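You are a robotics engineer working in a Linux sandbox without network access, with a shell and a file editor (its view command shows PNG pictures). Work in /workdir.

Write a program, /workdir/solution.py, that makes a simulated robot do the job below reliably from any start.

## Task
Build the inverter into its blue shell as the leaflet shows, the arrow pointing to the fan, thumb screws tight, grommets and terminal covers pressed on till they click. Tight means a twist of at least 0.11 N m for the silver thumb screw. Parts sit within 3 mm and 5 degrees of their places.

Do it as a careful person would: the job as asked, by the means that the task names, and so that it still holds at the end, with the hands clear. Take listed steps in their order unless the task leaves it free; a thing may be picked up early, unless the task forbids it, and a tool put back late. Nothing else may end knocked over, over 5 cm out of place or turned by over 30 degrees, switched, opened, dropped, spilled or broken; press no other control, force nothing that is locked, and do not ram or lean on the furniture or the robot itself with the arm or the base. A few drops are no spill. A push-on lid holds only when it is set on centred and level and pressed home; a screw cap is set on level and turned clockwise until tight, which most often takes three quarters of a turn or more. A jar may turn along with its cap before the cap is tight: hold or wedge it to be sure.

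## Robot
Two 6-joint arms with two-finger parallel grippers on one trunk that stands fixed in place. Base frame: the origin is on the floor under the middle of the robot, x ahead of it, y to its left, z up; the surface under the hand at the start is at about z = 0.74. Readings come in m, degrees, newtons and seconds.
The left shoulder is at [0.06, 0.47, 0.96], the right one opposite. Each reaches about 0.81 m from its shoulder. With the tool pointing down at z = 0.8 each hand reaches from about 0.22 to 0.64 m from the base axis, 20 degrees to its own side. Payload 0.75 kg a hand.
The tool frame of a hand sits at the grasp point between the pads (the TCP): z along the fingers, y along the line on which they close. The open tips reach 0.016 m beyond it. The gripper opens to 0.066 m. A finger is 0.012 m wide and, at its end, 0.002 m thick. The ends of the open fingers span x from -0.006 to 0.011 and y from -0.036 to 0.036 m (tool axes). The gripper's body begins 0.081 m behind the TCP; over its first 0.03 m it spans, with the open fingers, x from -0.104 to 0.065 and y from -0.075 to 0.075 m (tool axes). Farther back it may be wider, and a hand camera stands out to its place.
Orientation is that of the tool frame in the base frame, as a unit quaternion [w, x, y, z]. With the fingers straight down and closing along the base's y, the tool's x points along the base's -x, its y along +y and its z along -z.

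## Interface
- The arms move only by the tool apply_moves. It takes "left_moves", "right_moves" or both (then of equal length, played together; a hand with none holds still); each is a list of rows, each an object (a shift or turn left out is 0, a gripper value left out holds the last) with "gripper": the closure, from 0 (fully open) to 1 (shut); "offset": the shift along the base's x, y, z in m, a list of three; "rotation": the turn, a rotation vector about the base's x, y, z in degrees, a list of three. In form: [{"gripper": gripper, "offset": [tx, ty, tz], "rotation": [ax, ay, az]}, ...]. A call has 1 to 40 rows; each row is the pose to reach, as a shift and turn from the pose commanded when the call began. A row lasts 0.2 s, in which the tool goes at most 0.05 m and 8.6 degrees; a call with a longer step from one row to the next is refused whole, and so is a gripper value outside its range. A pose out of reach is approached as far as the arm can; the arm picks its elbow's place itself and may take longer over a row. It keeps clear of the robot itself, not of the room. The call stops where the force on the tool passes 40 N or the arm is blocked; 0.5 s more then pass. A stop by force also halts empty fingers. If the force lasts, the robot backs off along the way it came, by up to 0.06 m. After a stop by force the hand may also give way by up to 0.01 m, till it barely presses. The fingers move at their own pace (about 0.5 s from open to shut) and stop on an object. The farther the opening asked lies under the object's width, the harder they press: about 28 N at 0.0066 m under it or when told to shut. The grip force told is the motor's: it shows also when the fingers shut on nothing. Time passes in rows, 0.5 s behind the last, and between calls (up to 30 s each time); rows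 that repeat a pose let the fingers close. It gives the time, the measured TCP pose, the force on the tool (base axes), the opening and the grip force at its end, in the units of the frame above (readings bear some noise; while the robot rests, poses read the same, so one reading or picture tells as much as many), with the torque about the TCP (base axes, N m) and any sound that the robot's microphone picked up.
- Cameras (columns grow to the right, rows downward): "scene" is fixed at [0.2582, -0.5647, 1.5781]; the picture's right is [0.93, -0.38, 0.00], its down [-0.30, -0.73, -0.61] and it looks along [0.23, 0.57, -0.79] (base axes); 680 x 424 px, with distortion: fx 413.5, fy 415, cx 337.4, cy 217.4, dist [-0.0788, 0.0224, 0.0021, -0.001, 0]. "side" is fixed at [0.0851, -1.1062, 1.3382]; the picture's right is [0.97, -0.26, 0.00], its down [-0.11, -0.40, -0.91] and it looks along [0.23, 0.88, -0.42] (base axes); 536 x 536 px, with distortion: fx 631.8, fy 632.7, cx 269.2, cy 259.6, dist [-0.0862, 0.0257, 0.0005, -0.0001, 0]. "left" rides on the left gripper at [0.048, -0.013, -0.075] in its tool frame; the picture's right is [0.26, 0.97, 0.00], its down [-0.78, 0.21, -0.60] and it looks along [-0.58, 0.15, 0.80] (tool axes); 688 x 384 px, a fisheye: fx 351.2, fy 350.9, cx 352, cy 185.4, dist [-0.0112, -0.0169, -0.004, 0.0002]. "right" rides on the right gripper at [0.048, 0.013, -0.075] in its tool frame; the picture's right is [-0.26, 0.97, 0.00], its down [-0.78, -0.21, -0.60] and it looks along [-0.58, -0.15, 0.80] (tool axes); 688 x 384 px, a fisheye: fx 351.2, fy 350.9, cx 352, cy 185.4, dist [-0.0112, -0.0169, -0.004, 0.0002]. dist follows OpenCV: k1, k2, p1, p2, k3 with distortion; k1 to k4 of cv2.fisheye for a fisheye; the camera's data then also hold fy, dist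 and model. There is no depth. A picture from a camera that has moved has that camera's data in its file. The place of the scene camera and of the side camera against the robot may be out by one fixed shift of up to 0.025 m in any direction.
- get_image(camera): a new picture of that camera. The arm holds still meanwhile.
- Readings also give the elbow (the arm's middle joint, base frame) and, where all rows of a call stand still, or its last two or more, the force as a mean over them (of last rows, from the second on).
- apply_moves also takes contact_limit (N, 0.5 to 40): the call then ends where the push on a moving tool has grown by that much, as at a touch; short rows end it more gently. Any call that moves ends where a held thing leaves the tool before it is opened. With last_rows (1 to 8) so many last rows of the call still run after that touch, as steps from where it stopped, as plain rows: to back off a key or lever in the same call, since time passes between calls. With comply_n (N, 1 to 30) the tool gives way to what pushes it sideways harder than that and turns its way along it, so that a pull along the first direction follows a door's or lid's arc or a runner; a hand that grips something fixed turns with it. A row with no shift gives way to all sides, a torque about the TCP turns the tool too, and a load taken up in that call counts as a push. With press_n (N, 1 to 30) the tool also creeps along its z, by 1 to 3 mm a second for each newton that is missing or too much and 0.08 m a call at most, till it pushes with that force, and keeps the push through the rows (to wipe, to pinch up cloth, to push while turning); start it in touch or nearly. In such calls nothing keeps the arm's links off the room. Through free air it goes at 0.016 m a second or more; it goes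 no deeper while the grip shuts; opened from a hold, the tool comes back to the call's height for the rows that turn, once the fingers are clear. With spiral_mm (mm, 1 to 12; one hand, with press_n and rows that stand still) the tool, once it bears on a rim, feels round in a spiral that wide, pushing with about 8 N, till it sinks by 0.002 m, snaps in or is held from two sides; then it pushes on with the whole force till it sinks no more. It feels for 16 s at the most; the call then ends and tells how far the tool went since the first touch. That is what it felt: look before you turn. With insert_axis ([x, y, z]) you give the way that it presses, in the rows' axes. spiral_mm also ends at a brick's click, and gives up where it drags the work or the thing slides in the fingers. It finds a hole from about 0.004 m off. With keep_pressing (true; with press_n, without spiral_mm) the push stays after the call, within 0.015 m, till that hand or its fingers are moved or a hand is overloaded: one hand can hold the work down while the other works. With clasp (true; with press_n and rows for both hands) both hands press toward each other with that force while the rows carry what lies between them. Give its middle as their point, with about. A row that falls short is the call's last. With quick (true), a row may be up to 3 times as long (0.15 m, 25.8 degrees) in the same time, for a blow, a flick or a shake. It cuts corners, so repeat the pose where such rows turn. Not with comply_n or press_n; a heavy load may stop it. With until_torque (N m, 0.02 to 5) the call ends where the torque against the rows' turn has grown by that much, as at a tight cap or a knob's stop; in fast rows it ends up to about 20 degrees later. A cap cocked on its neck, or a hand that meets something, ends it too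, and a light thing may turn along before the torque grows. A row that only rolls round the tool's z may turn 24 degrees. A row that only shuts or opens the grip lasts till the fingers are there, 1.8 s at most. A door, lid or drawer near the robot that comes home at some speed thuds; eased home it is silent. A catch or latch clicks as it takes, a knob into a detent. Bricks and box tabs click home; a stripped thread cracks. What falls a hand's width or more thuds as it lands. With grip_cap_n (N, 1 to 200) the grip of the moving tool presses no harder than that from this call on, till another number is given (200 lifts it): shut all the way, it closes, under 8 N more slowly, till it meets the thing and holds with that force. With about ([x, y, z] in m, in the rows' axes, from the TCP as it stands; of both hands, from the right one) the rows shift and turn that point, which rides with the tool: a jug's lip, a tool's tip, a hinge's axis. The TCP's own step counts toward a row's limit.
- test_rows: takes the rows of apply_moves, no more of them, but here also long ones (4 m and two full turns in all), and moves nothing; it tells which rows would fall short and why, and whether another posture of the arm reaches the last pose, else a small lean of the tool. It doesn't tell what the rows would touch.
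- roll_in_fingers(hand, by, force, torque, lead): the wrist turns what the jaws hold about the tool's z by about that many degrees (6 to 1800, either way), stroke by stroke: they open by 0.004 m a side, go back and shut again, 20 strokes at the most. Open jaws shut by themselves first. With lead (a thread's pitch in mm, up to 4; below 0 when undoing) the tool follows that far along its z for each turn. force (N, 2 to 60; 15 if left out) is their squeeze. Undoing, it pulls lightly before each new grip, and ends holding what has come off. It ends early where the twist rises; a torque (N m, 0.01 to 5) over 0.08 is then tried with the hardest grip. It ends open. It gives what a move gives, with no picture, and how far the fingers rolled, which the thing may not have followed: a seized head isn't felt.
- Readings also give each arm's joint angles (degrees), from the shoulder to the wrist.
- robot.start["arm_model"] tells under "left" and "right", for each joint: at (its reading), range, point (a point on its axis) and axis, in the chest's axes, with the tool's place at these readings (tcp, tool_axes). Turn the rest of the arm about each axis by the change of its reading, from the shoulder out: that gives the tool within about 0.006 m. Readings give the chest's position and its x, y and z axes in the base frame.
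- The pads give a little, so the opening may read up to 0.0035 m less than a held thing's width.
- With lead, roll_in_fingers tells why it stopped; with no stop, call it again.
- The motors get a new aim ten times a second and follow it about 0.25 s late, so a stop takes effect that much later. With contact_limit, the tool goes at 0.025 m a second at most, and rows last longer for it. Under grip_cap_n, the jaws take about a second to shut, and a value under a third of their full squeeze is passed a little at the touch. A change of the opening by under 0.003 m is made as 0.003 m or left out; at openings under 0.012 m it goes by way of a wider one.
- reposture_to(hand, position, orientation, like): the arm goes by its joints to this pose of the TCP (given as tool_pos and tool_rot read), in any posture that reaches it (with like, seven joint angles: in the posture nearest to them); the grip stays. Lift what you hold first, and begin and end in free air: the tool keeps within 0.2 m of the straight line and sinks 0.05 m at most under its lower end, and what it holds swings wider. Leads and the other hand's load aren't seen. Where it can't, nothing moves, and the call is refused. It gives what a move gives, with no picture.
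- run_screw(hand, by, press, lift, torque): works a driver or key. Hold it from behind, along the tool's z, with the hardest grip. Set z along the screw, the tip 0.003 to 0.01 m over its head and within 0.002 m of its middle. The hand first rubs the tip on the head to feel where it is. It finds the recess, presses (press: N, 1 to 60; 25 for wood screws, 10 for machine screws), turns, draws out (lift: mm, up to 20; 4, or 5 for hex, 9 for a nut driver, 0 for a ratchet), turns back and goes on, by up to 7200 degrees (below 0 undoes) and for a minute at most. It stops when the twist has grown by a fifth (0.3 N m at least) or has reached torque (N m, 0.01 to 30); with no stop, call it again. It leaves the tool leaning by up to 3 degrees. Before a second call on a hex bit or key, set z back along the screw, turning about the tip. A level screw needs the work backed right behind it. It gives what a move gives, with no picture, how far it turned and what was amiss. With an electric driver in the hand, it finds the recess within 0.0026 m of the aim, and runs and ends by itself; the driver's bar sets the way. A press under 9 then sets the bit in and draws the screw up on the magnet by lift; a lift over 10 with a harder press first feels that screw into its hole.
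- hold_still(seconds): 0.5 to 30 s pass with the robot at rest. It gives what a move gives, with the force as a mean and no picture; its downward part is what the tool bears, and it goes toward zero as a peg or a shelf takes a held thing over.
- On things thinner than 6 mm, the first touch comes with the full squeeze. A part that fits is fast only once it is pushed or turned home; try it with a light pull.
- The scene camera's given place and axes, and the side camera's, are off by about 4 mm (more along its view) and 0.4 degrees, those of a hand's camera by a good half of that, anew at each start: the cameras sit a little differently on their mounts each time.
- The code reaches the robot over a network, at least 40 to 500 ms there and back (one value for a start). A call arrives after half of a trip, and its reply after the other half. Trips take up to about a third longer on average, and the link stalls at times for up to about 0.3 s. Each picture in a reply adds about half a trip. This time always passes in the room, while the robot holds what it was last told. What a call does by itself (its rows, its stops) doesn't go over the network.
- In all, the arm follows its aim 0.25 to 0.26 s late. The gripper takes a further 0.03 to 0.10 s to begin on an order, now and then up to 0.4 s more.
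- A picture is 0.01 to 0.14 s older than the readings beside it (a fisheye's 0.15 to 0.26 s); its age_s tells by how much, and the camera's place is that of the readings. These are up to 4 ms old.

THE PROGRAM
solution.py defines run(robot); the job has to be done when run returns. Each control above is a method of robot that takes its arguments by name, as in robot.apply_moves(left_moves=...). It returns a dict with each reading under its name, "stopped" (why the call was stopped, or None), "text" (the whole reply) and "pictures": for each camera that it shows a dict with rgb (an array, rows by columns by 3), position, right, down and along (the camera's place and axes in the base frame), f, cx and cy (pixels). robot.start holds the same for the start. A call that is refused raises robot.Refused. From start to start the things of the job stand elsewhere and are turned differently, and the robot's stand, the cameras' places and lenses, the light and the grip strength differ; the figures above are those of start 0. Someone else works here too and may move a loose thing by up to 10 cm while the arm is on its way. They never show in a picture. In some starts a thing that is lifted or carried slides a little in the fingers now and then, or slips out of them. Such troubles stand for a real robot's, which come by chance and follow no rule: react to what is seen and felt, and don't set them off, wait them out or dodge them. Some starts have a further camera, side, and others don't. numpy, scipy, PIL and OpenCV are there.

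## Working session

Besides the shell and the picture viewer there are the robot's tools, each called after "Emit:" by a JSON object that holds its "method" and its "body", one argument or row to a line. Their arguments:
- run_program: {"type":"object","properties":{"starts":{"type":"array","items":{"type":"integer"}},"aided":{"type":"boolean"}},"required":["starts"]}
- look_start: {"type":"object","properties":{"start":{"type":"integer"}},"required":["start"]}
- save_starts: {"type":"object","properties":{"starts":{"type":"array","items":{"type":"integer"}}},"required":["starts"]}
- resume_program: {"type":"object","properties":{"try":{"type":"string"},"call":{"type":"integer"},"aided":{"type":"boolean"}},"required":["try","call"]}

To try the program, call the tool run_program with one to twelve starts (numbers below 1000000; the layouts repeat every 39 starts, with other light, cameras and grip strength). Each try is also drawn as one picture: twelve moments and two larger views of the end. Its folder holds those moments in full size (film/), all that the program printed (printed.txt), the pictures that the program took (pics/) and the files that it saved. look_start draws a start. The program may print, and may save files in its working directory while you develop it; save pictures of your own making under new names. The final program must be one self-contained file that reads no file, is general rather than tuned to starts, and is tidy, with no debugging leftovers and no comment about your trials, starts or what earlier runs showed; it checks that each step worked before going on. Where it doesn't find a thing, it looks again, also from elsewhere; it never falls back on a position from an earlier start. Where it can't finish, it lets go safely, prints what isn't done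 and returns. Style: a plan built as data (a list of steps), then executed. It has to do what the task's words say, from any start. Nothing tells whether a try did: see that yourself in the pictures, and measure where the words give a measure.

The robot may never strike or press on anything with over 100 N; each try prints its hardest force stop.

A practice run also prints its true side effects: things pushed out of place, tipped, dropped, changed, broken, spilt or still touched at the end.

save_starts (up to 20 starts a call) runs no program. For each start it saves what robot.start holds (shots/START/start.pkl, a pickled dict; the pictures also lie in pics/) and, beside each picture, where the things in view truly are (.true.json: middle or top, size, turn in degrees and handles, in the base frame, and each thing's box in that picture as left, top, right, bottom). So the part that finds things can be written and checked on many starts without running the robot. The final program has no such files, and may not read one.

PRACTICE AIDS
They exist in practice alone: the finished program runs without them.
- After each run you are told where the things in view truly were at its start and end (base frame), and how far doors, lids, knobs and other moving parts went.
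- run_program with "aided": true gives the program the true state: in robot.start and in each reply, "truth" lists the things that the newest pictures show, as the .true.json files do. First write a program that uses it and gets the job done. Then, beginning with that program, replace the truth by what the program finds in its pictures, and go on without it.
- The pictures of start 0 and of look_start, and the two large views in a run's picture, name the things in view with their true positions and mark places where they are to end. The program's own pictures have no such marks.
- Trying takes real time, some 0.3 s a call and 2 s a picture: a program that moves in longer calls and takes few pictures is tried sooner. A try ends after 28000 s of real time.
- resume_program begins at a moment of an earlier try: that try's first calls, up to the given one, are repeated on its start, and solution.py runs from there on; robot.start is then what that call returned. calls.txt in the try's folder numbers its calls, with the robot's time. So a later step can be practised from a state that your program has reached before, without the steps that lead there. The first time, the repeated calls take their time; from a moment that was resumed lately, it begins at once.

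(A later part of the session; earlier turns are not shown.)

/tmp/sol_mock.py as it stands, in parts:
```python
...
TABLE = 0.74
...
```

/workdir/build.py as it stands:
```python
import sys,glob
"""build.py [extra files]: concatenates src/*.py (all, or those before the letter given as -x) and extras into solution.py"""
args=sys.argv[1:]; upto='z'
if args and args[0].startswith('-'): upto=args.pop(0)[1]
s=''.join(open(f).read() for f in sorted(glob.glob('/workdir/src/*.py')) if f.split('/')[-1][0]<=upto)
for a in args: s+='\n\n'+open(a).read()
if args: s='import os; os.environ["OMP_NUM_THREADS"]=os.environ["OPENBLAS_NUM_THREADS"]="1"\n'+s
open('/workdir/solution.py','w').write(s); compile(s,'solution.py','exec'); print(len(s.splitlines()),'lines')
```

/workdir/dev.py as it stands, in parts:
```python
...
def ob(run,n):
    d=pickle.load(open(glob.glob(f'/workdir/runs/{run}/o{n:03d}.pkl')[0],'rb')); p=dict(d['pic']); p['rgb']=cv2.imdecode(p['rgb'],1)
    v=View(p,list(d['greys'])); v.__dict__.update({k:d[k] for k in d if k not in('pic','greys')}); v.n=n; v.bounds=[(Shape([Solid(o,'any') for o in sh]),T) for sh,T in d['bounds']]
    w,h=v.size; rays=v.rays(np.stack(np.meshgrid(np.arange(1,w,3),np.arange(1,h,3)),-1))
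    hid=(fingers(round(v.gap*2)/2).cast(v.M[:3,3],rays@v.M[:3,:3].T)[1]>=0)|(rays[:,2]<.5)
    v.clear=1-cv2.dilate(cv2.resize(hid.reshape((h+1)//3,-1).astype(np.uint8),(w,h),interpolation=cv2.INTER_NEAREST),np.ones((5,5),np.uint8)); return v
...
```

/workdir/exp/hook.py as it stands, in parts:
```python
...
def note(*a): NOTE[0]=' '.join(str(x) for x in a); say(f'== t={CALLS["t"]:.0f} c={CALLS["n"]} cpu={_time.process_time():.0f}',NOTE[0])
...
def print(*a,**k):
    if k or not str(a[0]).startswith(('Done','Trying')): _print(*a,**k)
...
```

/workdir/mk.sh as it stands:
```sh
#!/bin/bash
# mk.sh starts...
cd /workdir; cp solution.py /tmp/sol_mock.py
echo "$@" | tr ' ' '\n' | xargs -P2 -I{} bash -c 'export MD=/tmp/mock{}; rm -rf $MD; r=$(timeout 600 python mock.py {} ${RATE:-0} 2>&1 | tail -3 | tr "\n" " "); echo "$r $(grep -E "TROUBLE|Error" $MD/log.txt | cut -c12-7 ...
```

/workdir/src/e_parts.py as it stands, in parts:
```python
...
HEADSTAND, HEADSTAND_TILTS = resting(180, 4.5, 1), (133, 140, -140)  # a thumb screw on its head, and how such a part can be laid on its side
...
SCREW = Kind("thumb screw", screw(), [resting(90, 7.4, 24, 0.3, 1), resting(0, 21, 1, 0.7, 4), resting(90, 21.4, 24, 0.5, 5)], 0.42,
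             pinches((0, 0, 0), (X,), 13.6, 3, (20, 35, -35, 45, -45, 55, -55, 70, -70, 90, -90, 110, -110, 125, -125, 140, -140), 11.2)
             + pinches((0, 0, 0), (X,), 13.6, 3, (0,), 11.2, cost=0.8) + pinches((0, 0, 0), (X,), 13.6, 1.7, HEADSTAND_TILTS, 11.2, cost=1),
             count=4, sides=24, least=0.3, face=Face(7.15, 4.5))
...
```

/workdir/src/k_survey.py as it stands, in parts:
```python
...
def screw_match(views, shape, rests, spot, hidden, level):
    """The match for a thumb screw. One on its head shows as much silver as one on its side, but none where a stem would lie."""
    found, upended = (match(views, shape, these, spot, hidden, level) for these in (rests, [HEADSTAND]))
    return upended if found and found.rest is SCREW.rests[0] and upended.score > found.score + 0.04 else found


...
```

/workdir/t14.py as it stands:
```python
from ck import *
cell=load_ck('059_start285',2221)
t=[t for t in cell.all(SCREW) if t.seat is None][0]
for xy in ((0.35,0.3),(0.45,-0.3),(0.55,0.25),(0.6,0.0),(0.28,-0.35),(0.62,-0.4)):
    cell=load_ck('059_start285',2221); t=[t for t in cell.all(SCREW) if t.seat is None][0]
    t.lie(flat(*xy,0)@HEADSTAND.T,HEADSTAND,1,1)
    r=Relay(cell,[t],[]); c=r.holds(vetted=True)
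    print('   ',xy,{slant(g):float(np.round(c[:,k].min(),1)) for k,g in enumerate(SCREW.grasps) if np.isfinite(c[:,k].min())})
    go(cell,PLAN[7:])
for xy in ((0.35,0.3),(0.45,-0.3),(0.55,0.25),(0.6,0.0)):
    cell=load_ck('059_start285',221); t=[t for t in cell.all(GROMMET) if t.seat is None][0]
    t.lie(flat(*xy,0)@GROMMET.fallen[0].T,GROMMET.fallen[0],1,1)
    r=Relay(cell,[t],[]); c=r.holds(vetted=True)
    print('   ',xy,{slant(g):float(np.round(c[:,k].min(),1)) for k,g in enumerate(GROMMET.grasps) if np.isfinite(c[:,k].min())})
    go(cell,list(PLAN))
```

```bash
cd /workdir && cat exp/hook.py
```

```text
import pickle,time as _time,traceback,glob,sys
np.set_printoptions(linewidth=200,precision=1,suppress=True)
SIX=np.array([1e3,1e3,1e3,57.3,57.3,57.3])
NOTE=['']; COUNT=[0]; LOG=open('log.txt','w'); CALLS={'n':0,'t':0,'truth':[]}; KEEP=True; CELL=[None]
def say(*a): print(*a,file=LOG); LOG.flush()
def note(*a): NOTE[0]=' '.join(str(x) for x in a); say(f'== t={CALLS["t"]:.0f} c={CALLS["n"]} cpu={_time.process_time():.0f}',NOTE[0])
def short(t): return {'lower shell':'low','upper shell':'up','circuit board':'board','thermal pad':'pad','fan end':'fan','outlet end':'out','grommet':'gro','thumb screw':'scr','red cover':'red','black cover':'blk'}.get(t.name,t.name)+(str(CELL[0].all(t.kind).index(t)) if t.kind.count>1 else '')
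def true_near(t):
    key=t.name.split()[-1] if t.kind in(BOARD,PAD,SCREW,RED_COVER,BLACK_COVER) else t.name.split()[0]
    c=[x for x in CALLS['truth'] if key in x['name']]
    if not c: return ''
    x=min(c,key=lambda x:norm(np.array(x['centre'])-t.middle)); return f"true{(np.array(x['centre'])*1e3).round()} y{x['yaw']} t{x['tilt']}"
def true_off(t):
    key=t.name.split()[-1] if t.kind in(BOARD,PAD,SCREW,RED_COVER,BLACK_COVER) else t.name.split()[0]
    c=[x for x in CALLS['truth'] if key in x['name']]; L=[x for x in CALLS['truth'] if 'lower' in x['name']]
    if not c or not L or t.seat is None: return true_near(t)
    x=min(c,key=lambda x:norm(np.array(x['centre'])-t.middle)); L=L[0]
    d=apply(turn(Z,-L['yaw']),np.subtract(x['centre'],L['centre']))+LOWER.shape.middle-apply(t.seat,t.shape.middle)
    return f"TRUEOFF{d*1e3} y{(x['yaw']-L['yaw']+45)%90-45:.0f} t{x['tilt']}"
def where(t): return f'{short(t)}{(t.middle*1e3).round()} y{heading(t.pose[:3,0]):.0f} t{angle_between(t.pose[:3,2],Z):.0f}' if not t.lost else short(t)+' lost'
class Spy:
    def __init__(s,robot): s.r=robot; s.start=robot.start; s.Refused=robot.Refused
    def __getattr__(s,name):
        def call(**k):
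            try: r=getattr(s.r,name)(**k)
            except s.Refused as e: say('   !! REFUSED',name,e); CALLS['n']+=1; raise
            CALLS['n']+=1; CALLS['t']=r.get('time',CALLS['t'])
            if CALLS['t']>LIMIT: raise SystemError('time limit')
            if name=='get_image': CALLS['truth']=r.get('truth',[])
            extra=[l for l in r['text'].split('\n') if l and not l.startswith(('time','left_','right_','left joints','right joints','chest','stops so far','truth'))]
            if extra and name!='get_image': say('   !!',r.get('time'),' | '.join(extra)[:300])
            return r
        return call
def _overlay(view,items,scale=1.5):
    im=cv2.resize((255*(view.rgb[:,:,::-1]/255.)**.75).astype(np.uint8),None,fx=scale,fy=scale,interpolation=cv2.INTER_CUBIC)
    for shape,T,col in items:
        Tc=inv(view.T)@T; P=apply(Tc,shape.samples[shape.outline(inv(Tc)[:3,3]),:3]); uv=((view.pixels(P[P[:,2]>.01])+.5)*scale).astype(int)
        uv=uv[(uv>=0).all(1)&(uv<im.shape[1::-1]).all(1)]; im[uv[:,1],uv[:,0]]=col
    return im
def around(owner,name):
    def deco(f):
        old=getattr(owner,name) if owner else globals()[name]
        new=lambda *a,**k: f(old,*a,**k)
        setattr(owner,name,new) if owner else globals().__setitem__(name,new)
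    return deco
@around(Cell,'observe')
def _(old,self,arm,*a,**k):
    before={t:t.pose for t in self.things}; tool=arm.tool.pose
    v=old(self,arm,*a,**k); COUNT[0]+=1; v.n=COUNT[0]
    def mv(t): return norm((apply(inv(arm.tool.pose)@t.pose,t.shape.middle)-apply(inv(tool)@before[t],t.shape.middle)))*1e3
    say(f' o{COUNT[0]} {arm.side[0]} '+' '.join(f'{short(t)}:{f.cover:.2f}/{mv(t):.1f}' for t,f in v.fits.items())+' | '+' '.join(f'{short(t)}:{f.cover:.2f}({f.seen})' for t,f in v.missed.items() if f.seen>12))
    pickle.dump(dict(T=v.T,M=arm.camera.T,gap=arm.gap,side=arm.side,things=[(t.name,t.pose) for t in self.things],fits=[self.things.index(t) for t in v.fits],missed=[self.things.index(t) for t in v.missed],note=NOTE[0],time=CALLS['t'],tool=arm.tool.pose,load=arm.load and self.things.index(arm.load),pic=CALLS['pic'],greys=arm.greys,truth=CALLS['truth'],bounds=[([o.corners*1e3 for o in sh.solids],T) for sh,T in self.bounds]),open(f'o{COUNT[0]:03d}.pkl','wb'))
    return v
@around(Arm,'take')
def _(old,self,picture): CALLS['pic']=dict(picture,rgb=cv2.imencode('.png',picture['rgb'],[16,1])[1]); return old(self,picture)
N=[0]; NUD=open('nudges.txt','w'); STE=open('steers.txt','w')
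@around(Arm,'settle')
def _(old,self,goal,spot,*a,**k):
    N[0]=0; r=old(self,goal,spot,*a,**k); say(f' s n={N[0]} left={r:.2f}',-twist(inv(self.tool.pose@spot)@goal)*SIX); return r
@around(Arm,'nudge')
def _(old,self,step):
    q=self.q; old(self,step); N[0]+=1; NUD.write(' '.join(f'{x:.3f}' for x in np.r_[N[0],step,self.q-q,self.bias,self.drag])+'\n'); NUD.flush()
@around(Arm,'steer')
def _(old,self,path,gap=None,free=True):
    q=self.q; b=self.bias.copy(); d=self.drag.copy(); old(self,path,gap,free); late=path[-1]-([q]+list(path))[len(path)//2]
    if free: STE.write(self.side+' '+(short(self.load) if self.load else '-')+' '+' '.join(f'{x:.3f}' for x in np.r_[path[-1],late,self.q-path[-1],b,d])+'\n'); STE.flush()
def _trouble(self,*a):
    Exception.__init__(self,*a); say('   TROUBLE',a,'@',' < '.join(f.name for f in traceback.extract_stack()[-2:-14:-1] if f.name not in('_','<lambda>')))
Trouble.__init__=_trouble
@around(None,'search')
def _(old,views,kind,*a):
    r=old(views,kind,*a); say('  search',kind.name,' '.join(f'{m.score:.2f}/{m.gain*1e6:.0f}@{m.T[0,3]:.3f},{m.T[1,3]:.3f}' for m in r)); return r
@around(None,'inspect')
def _(old,cell,thing,kind,spot,level):
    note('inspect',thing.name,spot*1e3,level); old(cell,thing,kind,spot,level); say('  ->',where(thing),true_near(thing))
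@around(None,'oriented')
def _(old,views,thing,T):
    say('  match',thing.name,round(sys._getframe(2).f_locals['found'].score,2)); return old(views,thing,T)
@around(None,'locate_case')
def _(old,cell):
    c=cell.one(LOWER); w=where(c); old(cell); say('  located',w,'->',where(c),true_near(c))
@around(Cell,'measure_in')
def _(old,self,view,things,*a):
    old(self,view,things,*a)
    if sys._getframe(2).f_code.co_name=='inspect': say('  fit',[round(f.cover,2) for f in view.fits.values()],[round(f.cover,2) for f in view.missed.values()])
@around(None,'close_in')
def _(old,cell,leg):
    a=leg.arm; note('take',where(leg.thing),a.side,'tilt',slant(leg.grasp),'w',leg.grasp.width,'q',a.joints_for(leg.pick@leg.grasp.T)); old(cell,leg)
    say('  shut',f'{a.gap:.1f}',twist(inv(leg.thing.pose@leg.grasp.T@TIPS)@a.tool.pose@TIPS)*SIX,where(leg.thing),true_near(leg.thing))
@around(None,'lift')
def _(old,cell,leg):
    old(cell,leg); say('  inhand',f'{leg.arm.gap:.1f}',twist(leg.grasp.T@leg.thing.T)*SIX)
@around(Berth,'approach')
def _(old,self):
    note('bring',short(self.thing),'to','seat' if self.site.seat is not None else 'bench' if self.host is self.cell.bench else 'strip',(self.host.pose@self.place)[:3,3]*1e3,'q',self.arm.joints_for(self.goal(0))); old(self)
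def _state(b,tag): say(f'  {tag}',b.off*SIX,'F',b.arm.force,f'gap {b.arm.gap:.1f}')
@around(Berth,'aim')
def _(old,self):
    p=self.place; old(self); t=self.thing
    say('  aim',twist(inv(p)@self.place)[:2]*1e3,'inhand',twist(self.arm.leg.grasp.T@t.T)*SIX,where(t),true_near(t))
@around(Berth,'enter')
def _(old,self,h): old(self,h); _state(self,f'entered {h}')
@around(Berth,'sink')
def _(old,self,h): r=old(self,h); _state(self,f'sunk {r}'); return r
@around(None,'press')
def _(old,b,home,point,most,*a):
    arm=b.arm; play=arm.play; row=[]
    def spy(*a,**k):
        try: play(*a,**k)
        finally: row.append(f'{arm.force@b.axis:.0f}/{norm(arm.force):.0f}:{1e3*b.axis@(apply(arm.tool.pose,point)-apply(home,point)):.1f}')
    arm.play=spy
    try: return old(b,home,point,most,*a)
    finally: del arm.play; say('  press',most,' '.join(row),b.clicked)
@around(Berth,'release')
def _(old,self,*a):
    if self.thing.kind in(PAD,LINER): _state(self,'release')
    old(self,*a)
@around(None,'poke')
def _(old,b): note('poke',short(b.thing)); old(b)
@around(Berth,'seen')
def _(old,self):
    r=old(self); say('  result',short(self.thing),r,self.off*SIX,true_off(self.thing)); return r
@around(None,'wind')
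def _(old,arm,angle,*a):
    q5=arm.q[5]; T0=arm.tool.pose; r=old(arm,angle,*a); say(f'  wind {angle:.0f}',r,f'got {abs(arm.q[5]-q5):.0f} gap {arm.gap:.1f} moved',(arm.tool.pose-T0)[:3,3]*1e3); return r
@around(None,'bears_twist')
def _(old,arm): r=old(arm); say('  bears',r); return r
@around(None,'review')
def _(old,cell,thing):
    if thing.berth: note('review',short(thing)); old(cell,thing)
@around(None,'retilt')
def _(old,cell,leg): note('retilt',slant(leg.opener),'->',slant(leg.grasp)); old(cell,leg)
@around(None,'put_back')
def _(old,cell,arm): note('put back',short(arm.load),twist(arm.leg.grasp.T@arm.load.T)*SIX); old(cell,arm)
@around(None,'take_head')
def _(old,b,angle): r=old(b,angle); say('  head',b.off[:3]*1e3,true_off(b.thing)); return r
@around(Berth,'rub')
def _(old,self,*a): h=self.off[2]*1e3; old(self,*a); _state(self,f'rub {a[0]} from {h:.1f}')
@around(None,'slide')
def _(old,cell,move):
    note('slide to',move.leg.place[:2,3],round(heading(move.leg.place[:3,0])),len(move.sweep)); old(cell,move); say('  slid',where(move.leg.thing),true_near(move.leg.thing))
@around(None,'seek')
def _(old,cell,thing): note('seek',short(thing)); r=old(cell,thing); say('  sought',where(thing),true_near(thing)); return r
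# ---- checkpoints
def _names():
    K=[k for k in globals().values() if isinstance(k,Kind)]; return {k.name:k for k in K},[s for st in PLAN for s in st.seats]
def checkpoint(cell):
    K,seats=_names(); F=cell.belief.frames
    if any(a.load for a in cell.arms): return
    d=dict(P=cell.belief.P,bounds=[([o.corners*1e3 for o in sh.solids],T,sh.spacing*1e3) for sh,T in cell.bounds],count=COUNT[0],skip=MINE,n=CALLS['n'],time=CALLS['t'],
      frames=[(f.T,F.index(f.parent) if f.parent else None) for f in F],
      things=[(t.name,next((i for i,r in enumerate([*t.kind.rests,*t.kind.fallen]) if r is t.rest),None),next((i for i,s in enumerate(seats) if s is t.seat),None),t.watched,t.haunts) for t in cell.things],
      arms=[(a.joints.offset,a.q,a.aim,a.aim_known,a.bias,a.drag,a.greys) for a in cell.arms])
    pickle.dump(d,open(f'ck{CALLS["n"]:04d}.pkl','wb')); say('CHECKPOINT',CALLS['n'],CALLS['t'])
def restore(cell,d):
    K,seats=_names()
    for name,r,s,w,ls in d['things']:
        t=cell.add(K[name]); t.rest=None if r is None else [*t.kind.rests,*t.kind.fallen][r]; t.seat=None if s is None else seats[s]; t.watched=w; t.haunts=ls
    F=cell.belief.frames
    for f,(T,p) in zip(F,d['frames']): f.T=T; f.parent=None if p is None else F[p]
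    for a,x in zip(cell.arms,d['arms']): a.joints.offset,a.joints.q,a.aim,a.aim_known,a.bias,a.drag,a.greys=x
    up=cell.one(UPPER)
    if up.seat is not None: up.T=up.seat@shift(x=twist(inv(up.seat)@up.T)[0]); up.watched=False; cell.one(LOWER).shape=joined([cell.one(LOWER),up])
    cell.belief.P=d['P']; cell.bounds=[(Shape([Solid(o,'any') for o in sh],sp),T) for sh,T,sp in d['bounds']]; COUNT[0]=d['count']; CALLS['n']=d['n']
@around(None,'stand_case')
def _(old,cell,*a): checkpoint(cell); note('plan'); old(cell,*a)
@around(None,'fetch')
def _(old,cell,step): checkpoint(cell); return old(cell,step)
RESUME=[None]
@around(None,'calibrate')
def _(old,cell):
    CELL[0]=cell
    if not RESUME[0]: old(cell)
@around(None,'survey')
def _(old,cell):
    if RESUME[0]: return restore(cell,RESUME[0])
    old(cell); note('surveyed',' '.join(where(t) for t in cell.things))
SKIP=eval(open('/workdir/exp/skip.txt').read())
@around(None,'carry_out')
def _(old,cell,stances,steps):
    name=steps[0].kind.name
    if name in MINE: return
    if name+'/2' in MINE: steps[0].seats=steps[0].seats[1:3]; steps[0].__dict__.pop('fitting',None)
    TROUBLES[0]=0
    try: old(cell,stances,steps)
    except (Trouble,Enough,cell.robot.Refused) as e: print('FAILED',name,e); say('FAILED',name,e); TROUBLES[0]=-9; clear_away(cell)
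    say('STEP',name,f'{CALLS["t"]:.0f}')
class Enough(Exception): pass
TROUBLES=[0]
@around(None,'clear_away')
def _(old,cell):
    TROUBLES[0]+=1
    if TROUBLES[0]>50 and sys._getframe(2).f_code.co_name=='carry_out': raise Enough('enough')
    old(cell)
_print=print
def print(*a,**k):
    if k or not str(a[0]).startswith(('Done','Trying')): _print(*a,**k)
MINE=[]; LIMIT=6000
@around(None,'run')
def _(old,robot):
    if robot.start['time']>0:
        for f in sorted(glob.glob('/workdir/runs/*/ck*.pkl'))[::-1]:
            d=pickle.load(open(f,'rb'))
            if all(np.abs(np.delete(robot.start[s+'_joint angles'],2)-x[1]).max()<.6 for s,x in zip(('left','right'),d['arms'])) and abs(d['time']-robot.start['time'])<3: RESUME[0]=d; say('resumed',f); break
        else: print('no checkpoint',robot.start['time']); return
        robot.start['pictures']=pickle.load(open('/workdir/shots/0/start.pkl','rb'))['pictures']
    else:
        for s,names in SKIP.items():
            if norm(np.subtract(pickle.load(open(f'/workdir/shots/{s}/start.pkl','rb'))['left_tool_pos'],robot.start['left_tool_pos']))<1e-3: MINE.extend(names)
    if RESUME[0]: MINE.extend(RESUME[0].get('skip',[]))
    try:
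        old(Spy(robot)); CALLS['truth']=robot.get_image(camera='scene').get('truth',[])
        for t in CELL[0].things:
            if t.seat is not None: say('FINAL',short(t),true_off(t))
    except Exception: say(traceback.format_exc()); print(traceback.format_exc()[-300:])
    import resource; note('end rss',resource.getrusage(0).ru_maxrss//1024)
@around(None,'find_bore')
def _(old,view,hole,expected):
    r=old(view,hole,expected); e=apply(inv(hole),view.T[:3,3]); say('  bore',r[:2]*1e3,'expected',apply(inv(hole),expected)[:2]*1e3,f'a{angle_between(e,Z):.0f} d{norm(e)*1e3:.0f}'); return r
@around(Berth,'touch_down')
def _(old,self):
    T=self.thing.T; old(self); say('  touch',twist(inv(T)@self.thing.T)[:3]*1e3,where(self.thing),true_near(self.thing))
```

```bash
cd /workdir && sed -i "s/load_ck('059_start285',2221); t=/load_ck('059_start285',1088); t=/" t14.py && time python t14.py 2>&1 | cut -c1-520
```

```text
    (0.35, 0.3) {133: 1.7, 140: 1.3, -140: 1.0}
9s [scrL>0.51,-0.01 1.0,1.6] scrR55:0.4,0.9(sh52 el73) redR45:0.6,0.7(sh41 el94) blaR45:0.7,0.8(sh35 el108)
    (0.45, -0.3) {}
11s NOWAY <dragR 0.41,-0.04/120 0.2,0.2> NOWAY <dragR 0.44,-0.02/105 0.3,0.5> NOWAY <dragL 0.45,0.04/105 0.5,0.5> NOWAY <dragL 0.39,0.04/105 0.3,0.3> NOWAY TROUBLE there is no way to bring the thumb screw
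    (0.55, 0.25) {133: 1.9, 140: 1.6, -140: 1.4}
7s [scrL>0.51,-0.01 1.0,1.6] scrR55:0.4,0.9(sh52 el73) redR45:0.6,0.7(sh41 el94) blaR45:0.7,0.8(sh35 el108)
    (0.6, 0.0) {133: 2.5, 140: 6.3}
7s [scrR>0.58,-0.40 2.5,1.1] scrR55:0.4,0.9(sh52 el73) redR45:0.6,0.7(sh41 el94) blaR45:0.7,0.8(sh35 el108)
    (0.28, -0.35) {-140: 1.0}
7s [scrR>0.58,-0.40 1.0,1.3] scrR55:0.4,0.9(sh52 el73) redR45:0.6,0.7(sh41 el94) blaR45:0.7,0.8(sh35 el108)
    (0.62, -0.4) {133: 1.2, 140: 1.0, -140: 1.0}
7s [scrR>0.58,-0.40 1.0,1.3] scrR55:0.4,0.9(sh52 el73) redR45:0.6,0.7(sh41 el94) blaR45:0.7,0.8(sh35 el108)
    (0.35, 0.3) {133: 2.0, 140: 1.3, -140: 1.0}
43s [sheR>0.39,-0.02/75 0.5,0.2] [groR>0.50,-0.15 0.9,0.3] groR:0.0,0.0(sh40 el89) [groL>0.51,0.02 1.0,1.4] [groR>0.57,-0.40 1.0,0.6] groR:0.0,0.0(sh48 el72) linL:0.0,0.1(sh57 el55) cirL30:0.3,0.3(sh51 el67) <dragL 0.41,-0.02/105 0.1,0.1> [padL>0.28,0.25 0.7,0.8] theL-15:0.1,0.2(sh53 el53) fanR20:0.2,0.2(sh35 el97) outR30:0.4,0.5(sh58 el54) uppR15:0.1,0.1(sh46 el66) scrR55:0.7,0.9(sh59 el59) scrL55:0.5,0.9(sh56 el65) [scrL>0.54,0.41 0.0,0.0] scrL45:0.6,0.6(sh55 el60) [scrL>0.33,0.13 0.1,0.1] scrR55:0.4,1.0(sh56 el6
    (0.45, -0.3) {}
40s [sheR>0.39,-0.02/75 0.5,0.2] [groR>0.50,-0.15 0.9,0.3] groR:0.0,0.0(sh40 el89) NOWAY [sheL>0.41,0.02/90 0.1,0.1] NOWAY [sheL>0.42,0.00/60 0.0,0.0] NOWAY [sheL>0.43,0.02/30 0.0,0.0] NOWAY [sheL>0.45,0.02/75 0.1,0.1] NOWAY TROUBLE there is no way to bring the grommet
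    (0.55, 0.25) {133: 1.9, 140: 1.5, -140: 1.4}
42s [sheR>0.39,-0.02/75 0.5,0.2] [groR>0.50,-0.15 0.9,0.3] groR:0.0,0.0(sh40 el89) [groL>0.51,0.02 1.2,1.1] [groR>0.57,-0.40 1.0,0.6] groR:0.0,0.0(sh48 el72) linL:0.0,0.1(sh57 el55) cirL30:0.3,0.3(sh51 el67) <dragL 0.41,-0.02/105 0.1,0.1> [padL>0.28,0.25 0.7,0.8] theL-15:0.1,0.2(sh53 el53) fanR20:0.2,0.2(sh35 el97) outR30:0.4,0.5(sh58 el54) uppR15:0.1,0.1(sh46 el66) scrR55:0.7,0.9(sh59 el59) scrL55:0.5,0.9(sh56 el65) [scrL>0.54,0.41 0.0,0.0] scrL45:0.6,0.6(sh55 el60) [scrL>0.33,0.13 0.1,0.1] scrR55:0.4,1.0(sh56 el6
    (0.6, 0.0) {133: 2.6, 140: 6.4}
42s [sheR>0.39,-0.02/75 0.5,0.2] [groR>0.50,-0.15 0.9,0.3] groR:0.0,0.0(sh40 el89) [groR>0.58,-0.40 2.5,1.3] [groR>0.57,-0.40 0.6,0.6] groR:0.0,0.0(sh48 el72) linL:0.0,0.1(sh57 el55) cirL30:0.3,0.3(sh51 el67) <dragL 0.41,-0.02/105 0.1,0.1> [padL>0.28,0.25 0.7,0.8] theL-15:0.1,0.2(sh53 el53) fanR20:0.2,0.2(sh35 el97) outR30:0.4,0.5(sh58 el54) uppR15:0.1,0.1(sh46 el66) scrR55:0.7,0.9(sh59 el59) scrL55:0.5,0.9(sh56 el65) [scrL>0.54,0.41 0.0,0.0] scrL45:0.6,0.6(sh55 el60) [scrL>0.33,0.13 0.1,0.1] scrR55:0.4,1.0(sh56 el
real	3m44.342s
user	3m36.985s
sys	0m1.894s
```

```bash
cd /workdir && python build.py exp/hook.py && cat exp/skip.txt && time RATE=0.01 ./mk.sh 12 26 && cat > t15.py <<'EOF'
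from dev import *
for ns in ((280,),(280,281),(42,),(42,43),(290,291),(541,),(541,542)):
    V=[ob('059_start285',n) for n in ns]; tr=[x for x in V[0].truth if 'screw' in x['name'] and x['tilt']>150][0]
    f=screw_match(V,SCREW.shape,SCREW.rests[:1],np.r_[tr['centre'][:2],TABLE+.0074],[],0)
    print(ns,V[-1].note[:20],round(f.score,2),f.rest is HEADSTAND,(f.T[:3,3]*1e3).round(),tr['centre'])
EOF
python t15.py
```

```text
3505 lines
{}
mock 26: robot 2450 s, real 95 s   2 ('the left hand was stopped by chance',) @ play < grip < take_he 1 ('the left hand was stopped by chance',) @ play < nudge < settle 1 ('the left hand was stopped by chance',) @ play < relax < releas 9 ('the left hand was stopped by chance',) @ play < wind < tighten 1 ('the right hand was stopped by chance',) @ play < advance < ent 1 ('the right hand was stopped by chance',) @ play < grip < close_ 3 ('the right hand was stopped by chance',) @ play < wind < tighte 1 ('the thumb screw is not in its hole',) @ tighten < carry_out < 
mock 12: robot 2204 s, real 101 s   1 ('the circuit board is not where it was',) @ sight < close_in < 1 ('the left hand was stopped by chance',) @ play < grip < slide < 1 ('the left hand was stopped by chance',) @ play < grip < tighten 1 ('the left hand was stopped by chance',) @ play < nudge < settle 1 ('the left hand was stopped by chance',) @ play < steer < go < t 4 ('the left hand was stopped by chance',) @ play < wind < tighten 1 ('the lower shell has been moved',) @ observe < take_head < tigh 1 ('the right hand was stopped by chance',) @ play < advance < ent 1 ('the right hand was stopped by chance',) @ play < steer < go < 7 ('the right hand was stopped by chance',) @ play < wind < tighte 
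(280,) inspect thumb screw  0.94 True [332. 124. 744.] [0.329, 0.125, 0.751]
(280, 281) inspect thumb screw  0.93 True [332. 125. 744.] [0.329, 0.125, 0.751]
(42,) inspect thumb screw  0.95 True [568. 139. 744.] [0.566, 0.14, 0.751]
(42, 43) take gro3[ 391. -236 0.83 True [568. 139. 744.] [0.566, 0.14, 0.751]
(290, 291) inspect thumb screw  0.92 True [508.  50. 744.] [0.507, 0.051, 0.751]
(541,) inspect thumb screw  0.95 True [ 577. -396.  744.] [0.575, -0.399, 0.751]
(541, 542) take scr1[ 580. -394 0.83 False [ 574. -400.  747.] [0.575, -0.399, 0.751]
real	1m43.131s
user	3m7.649s
sys	0m2.023s
```

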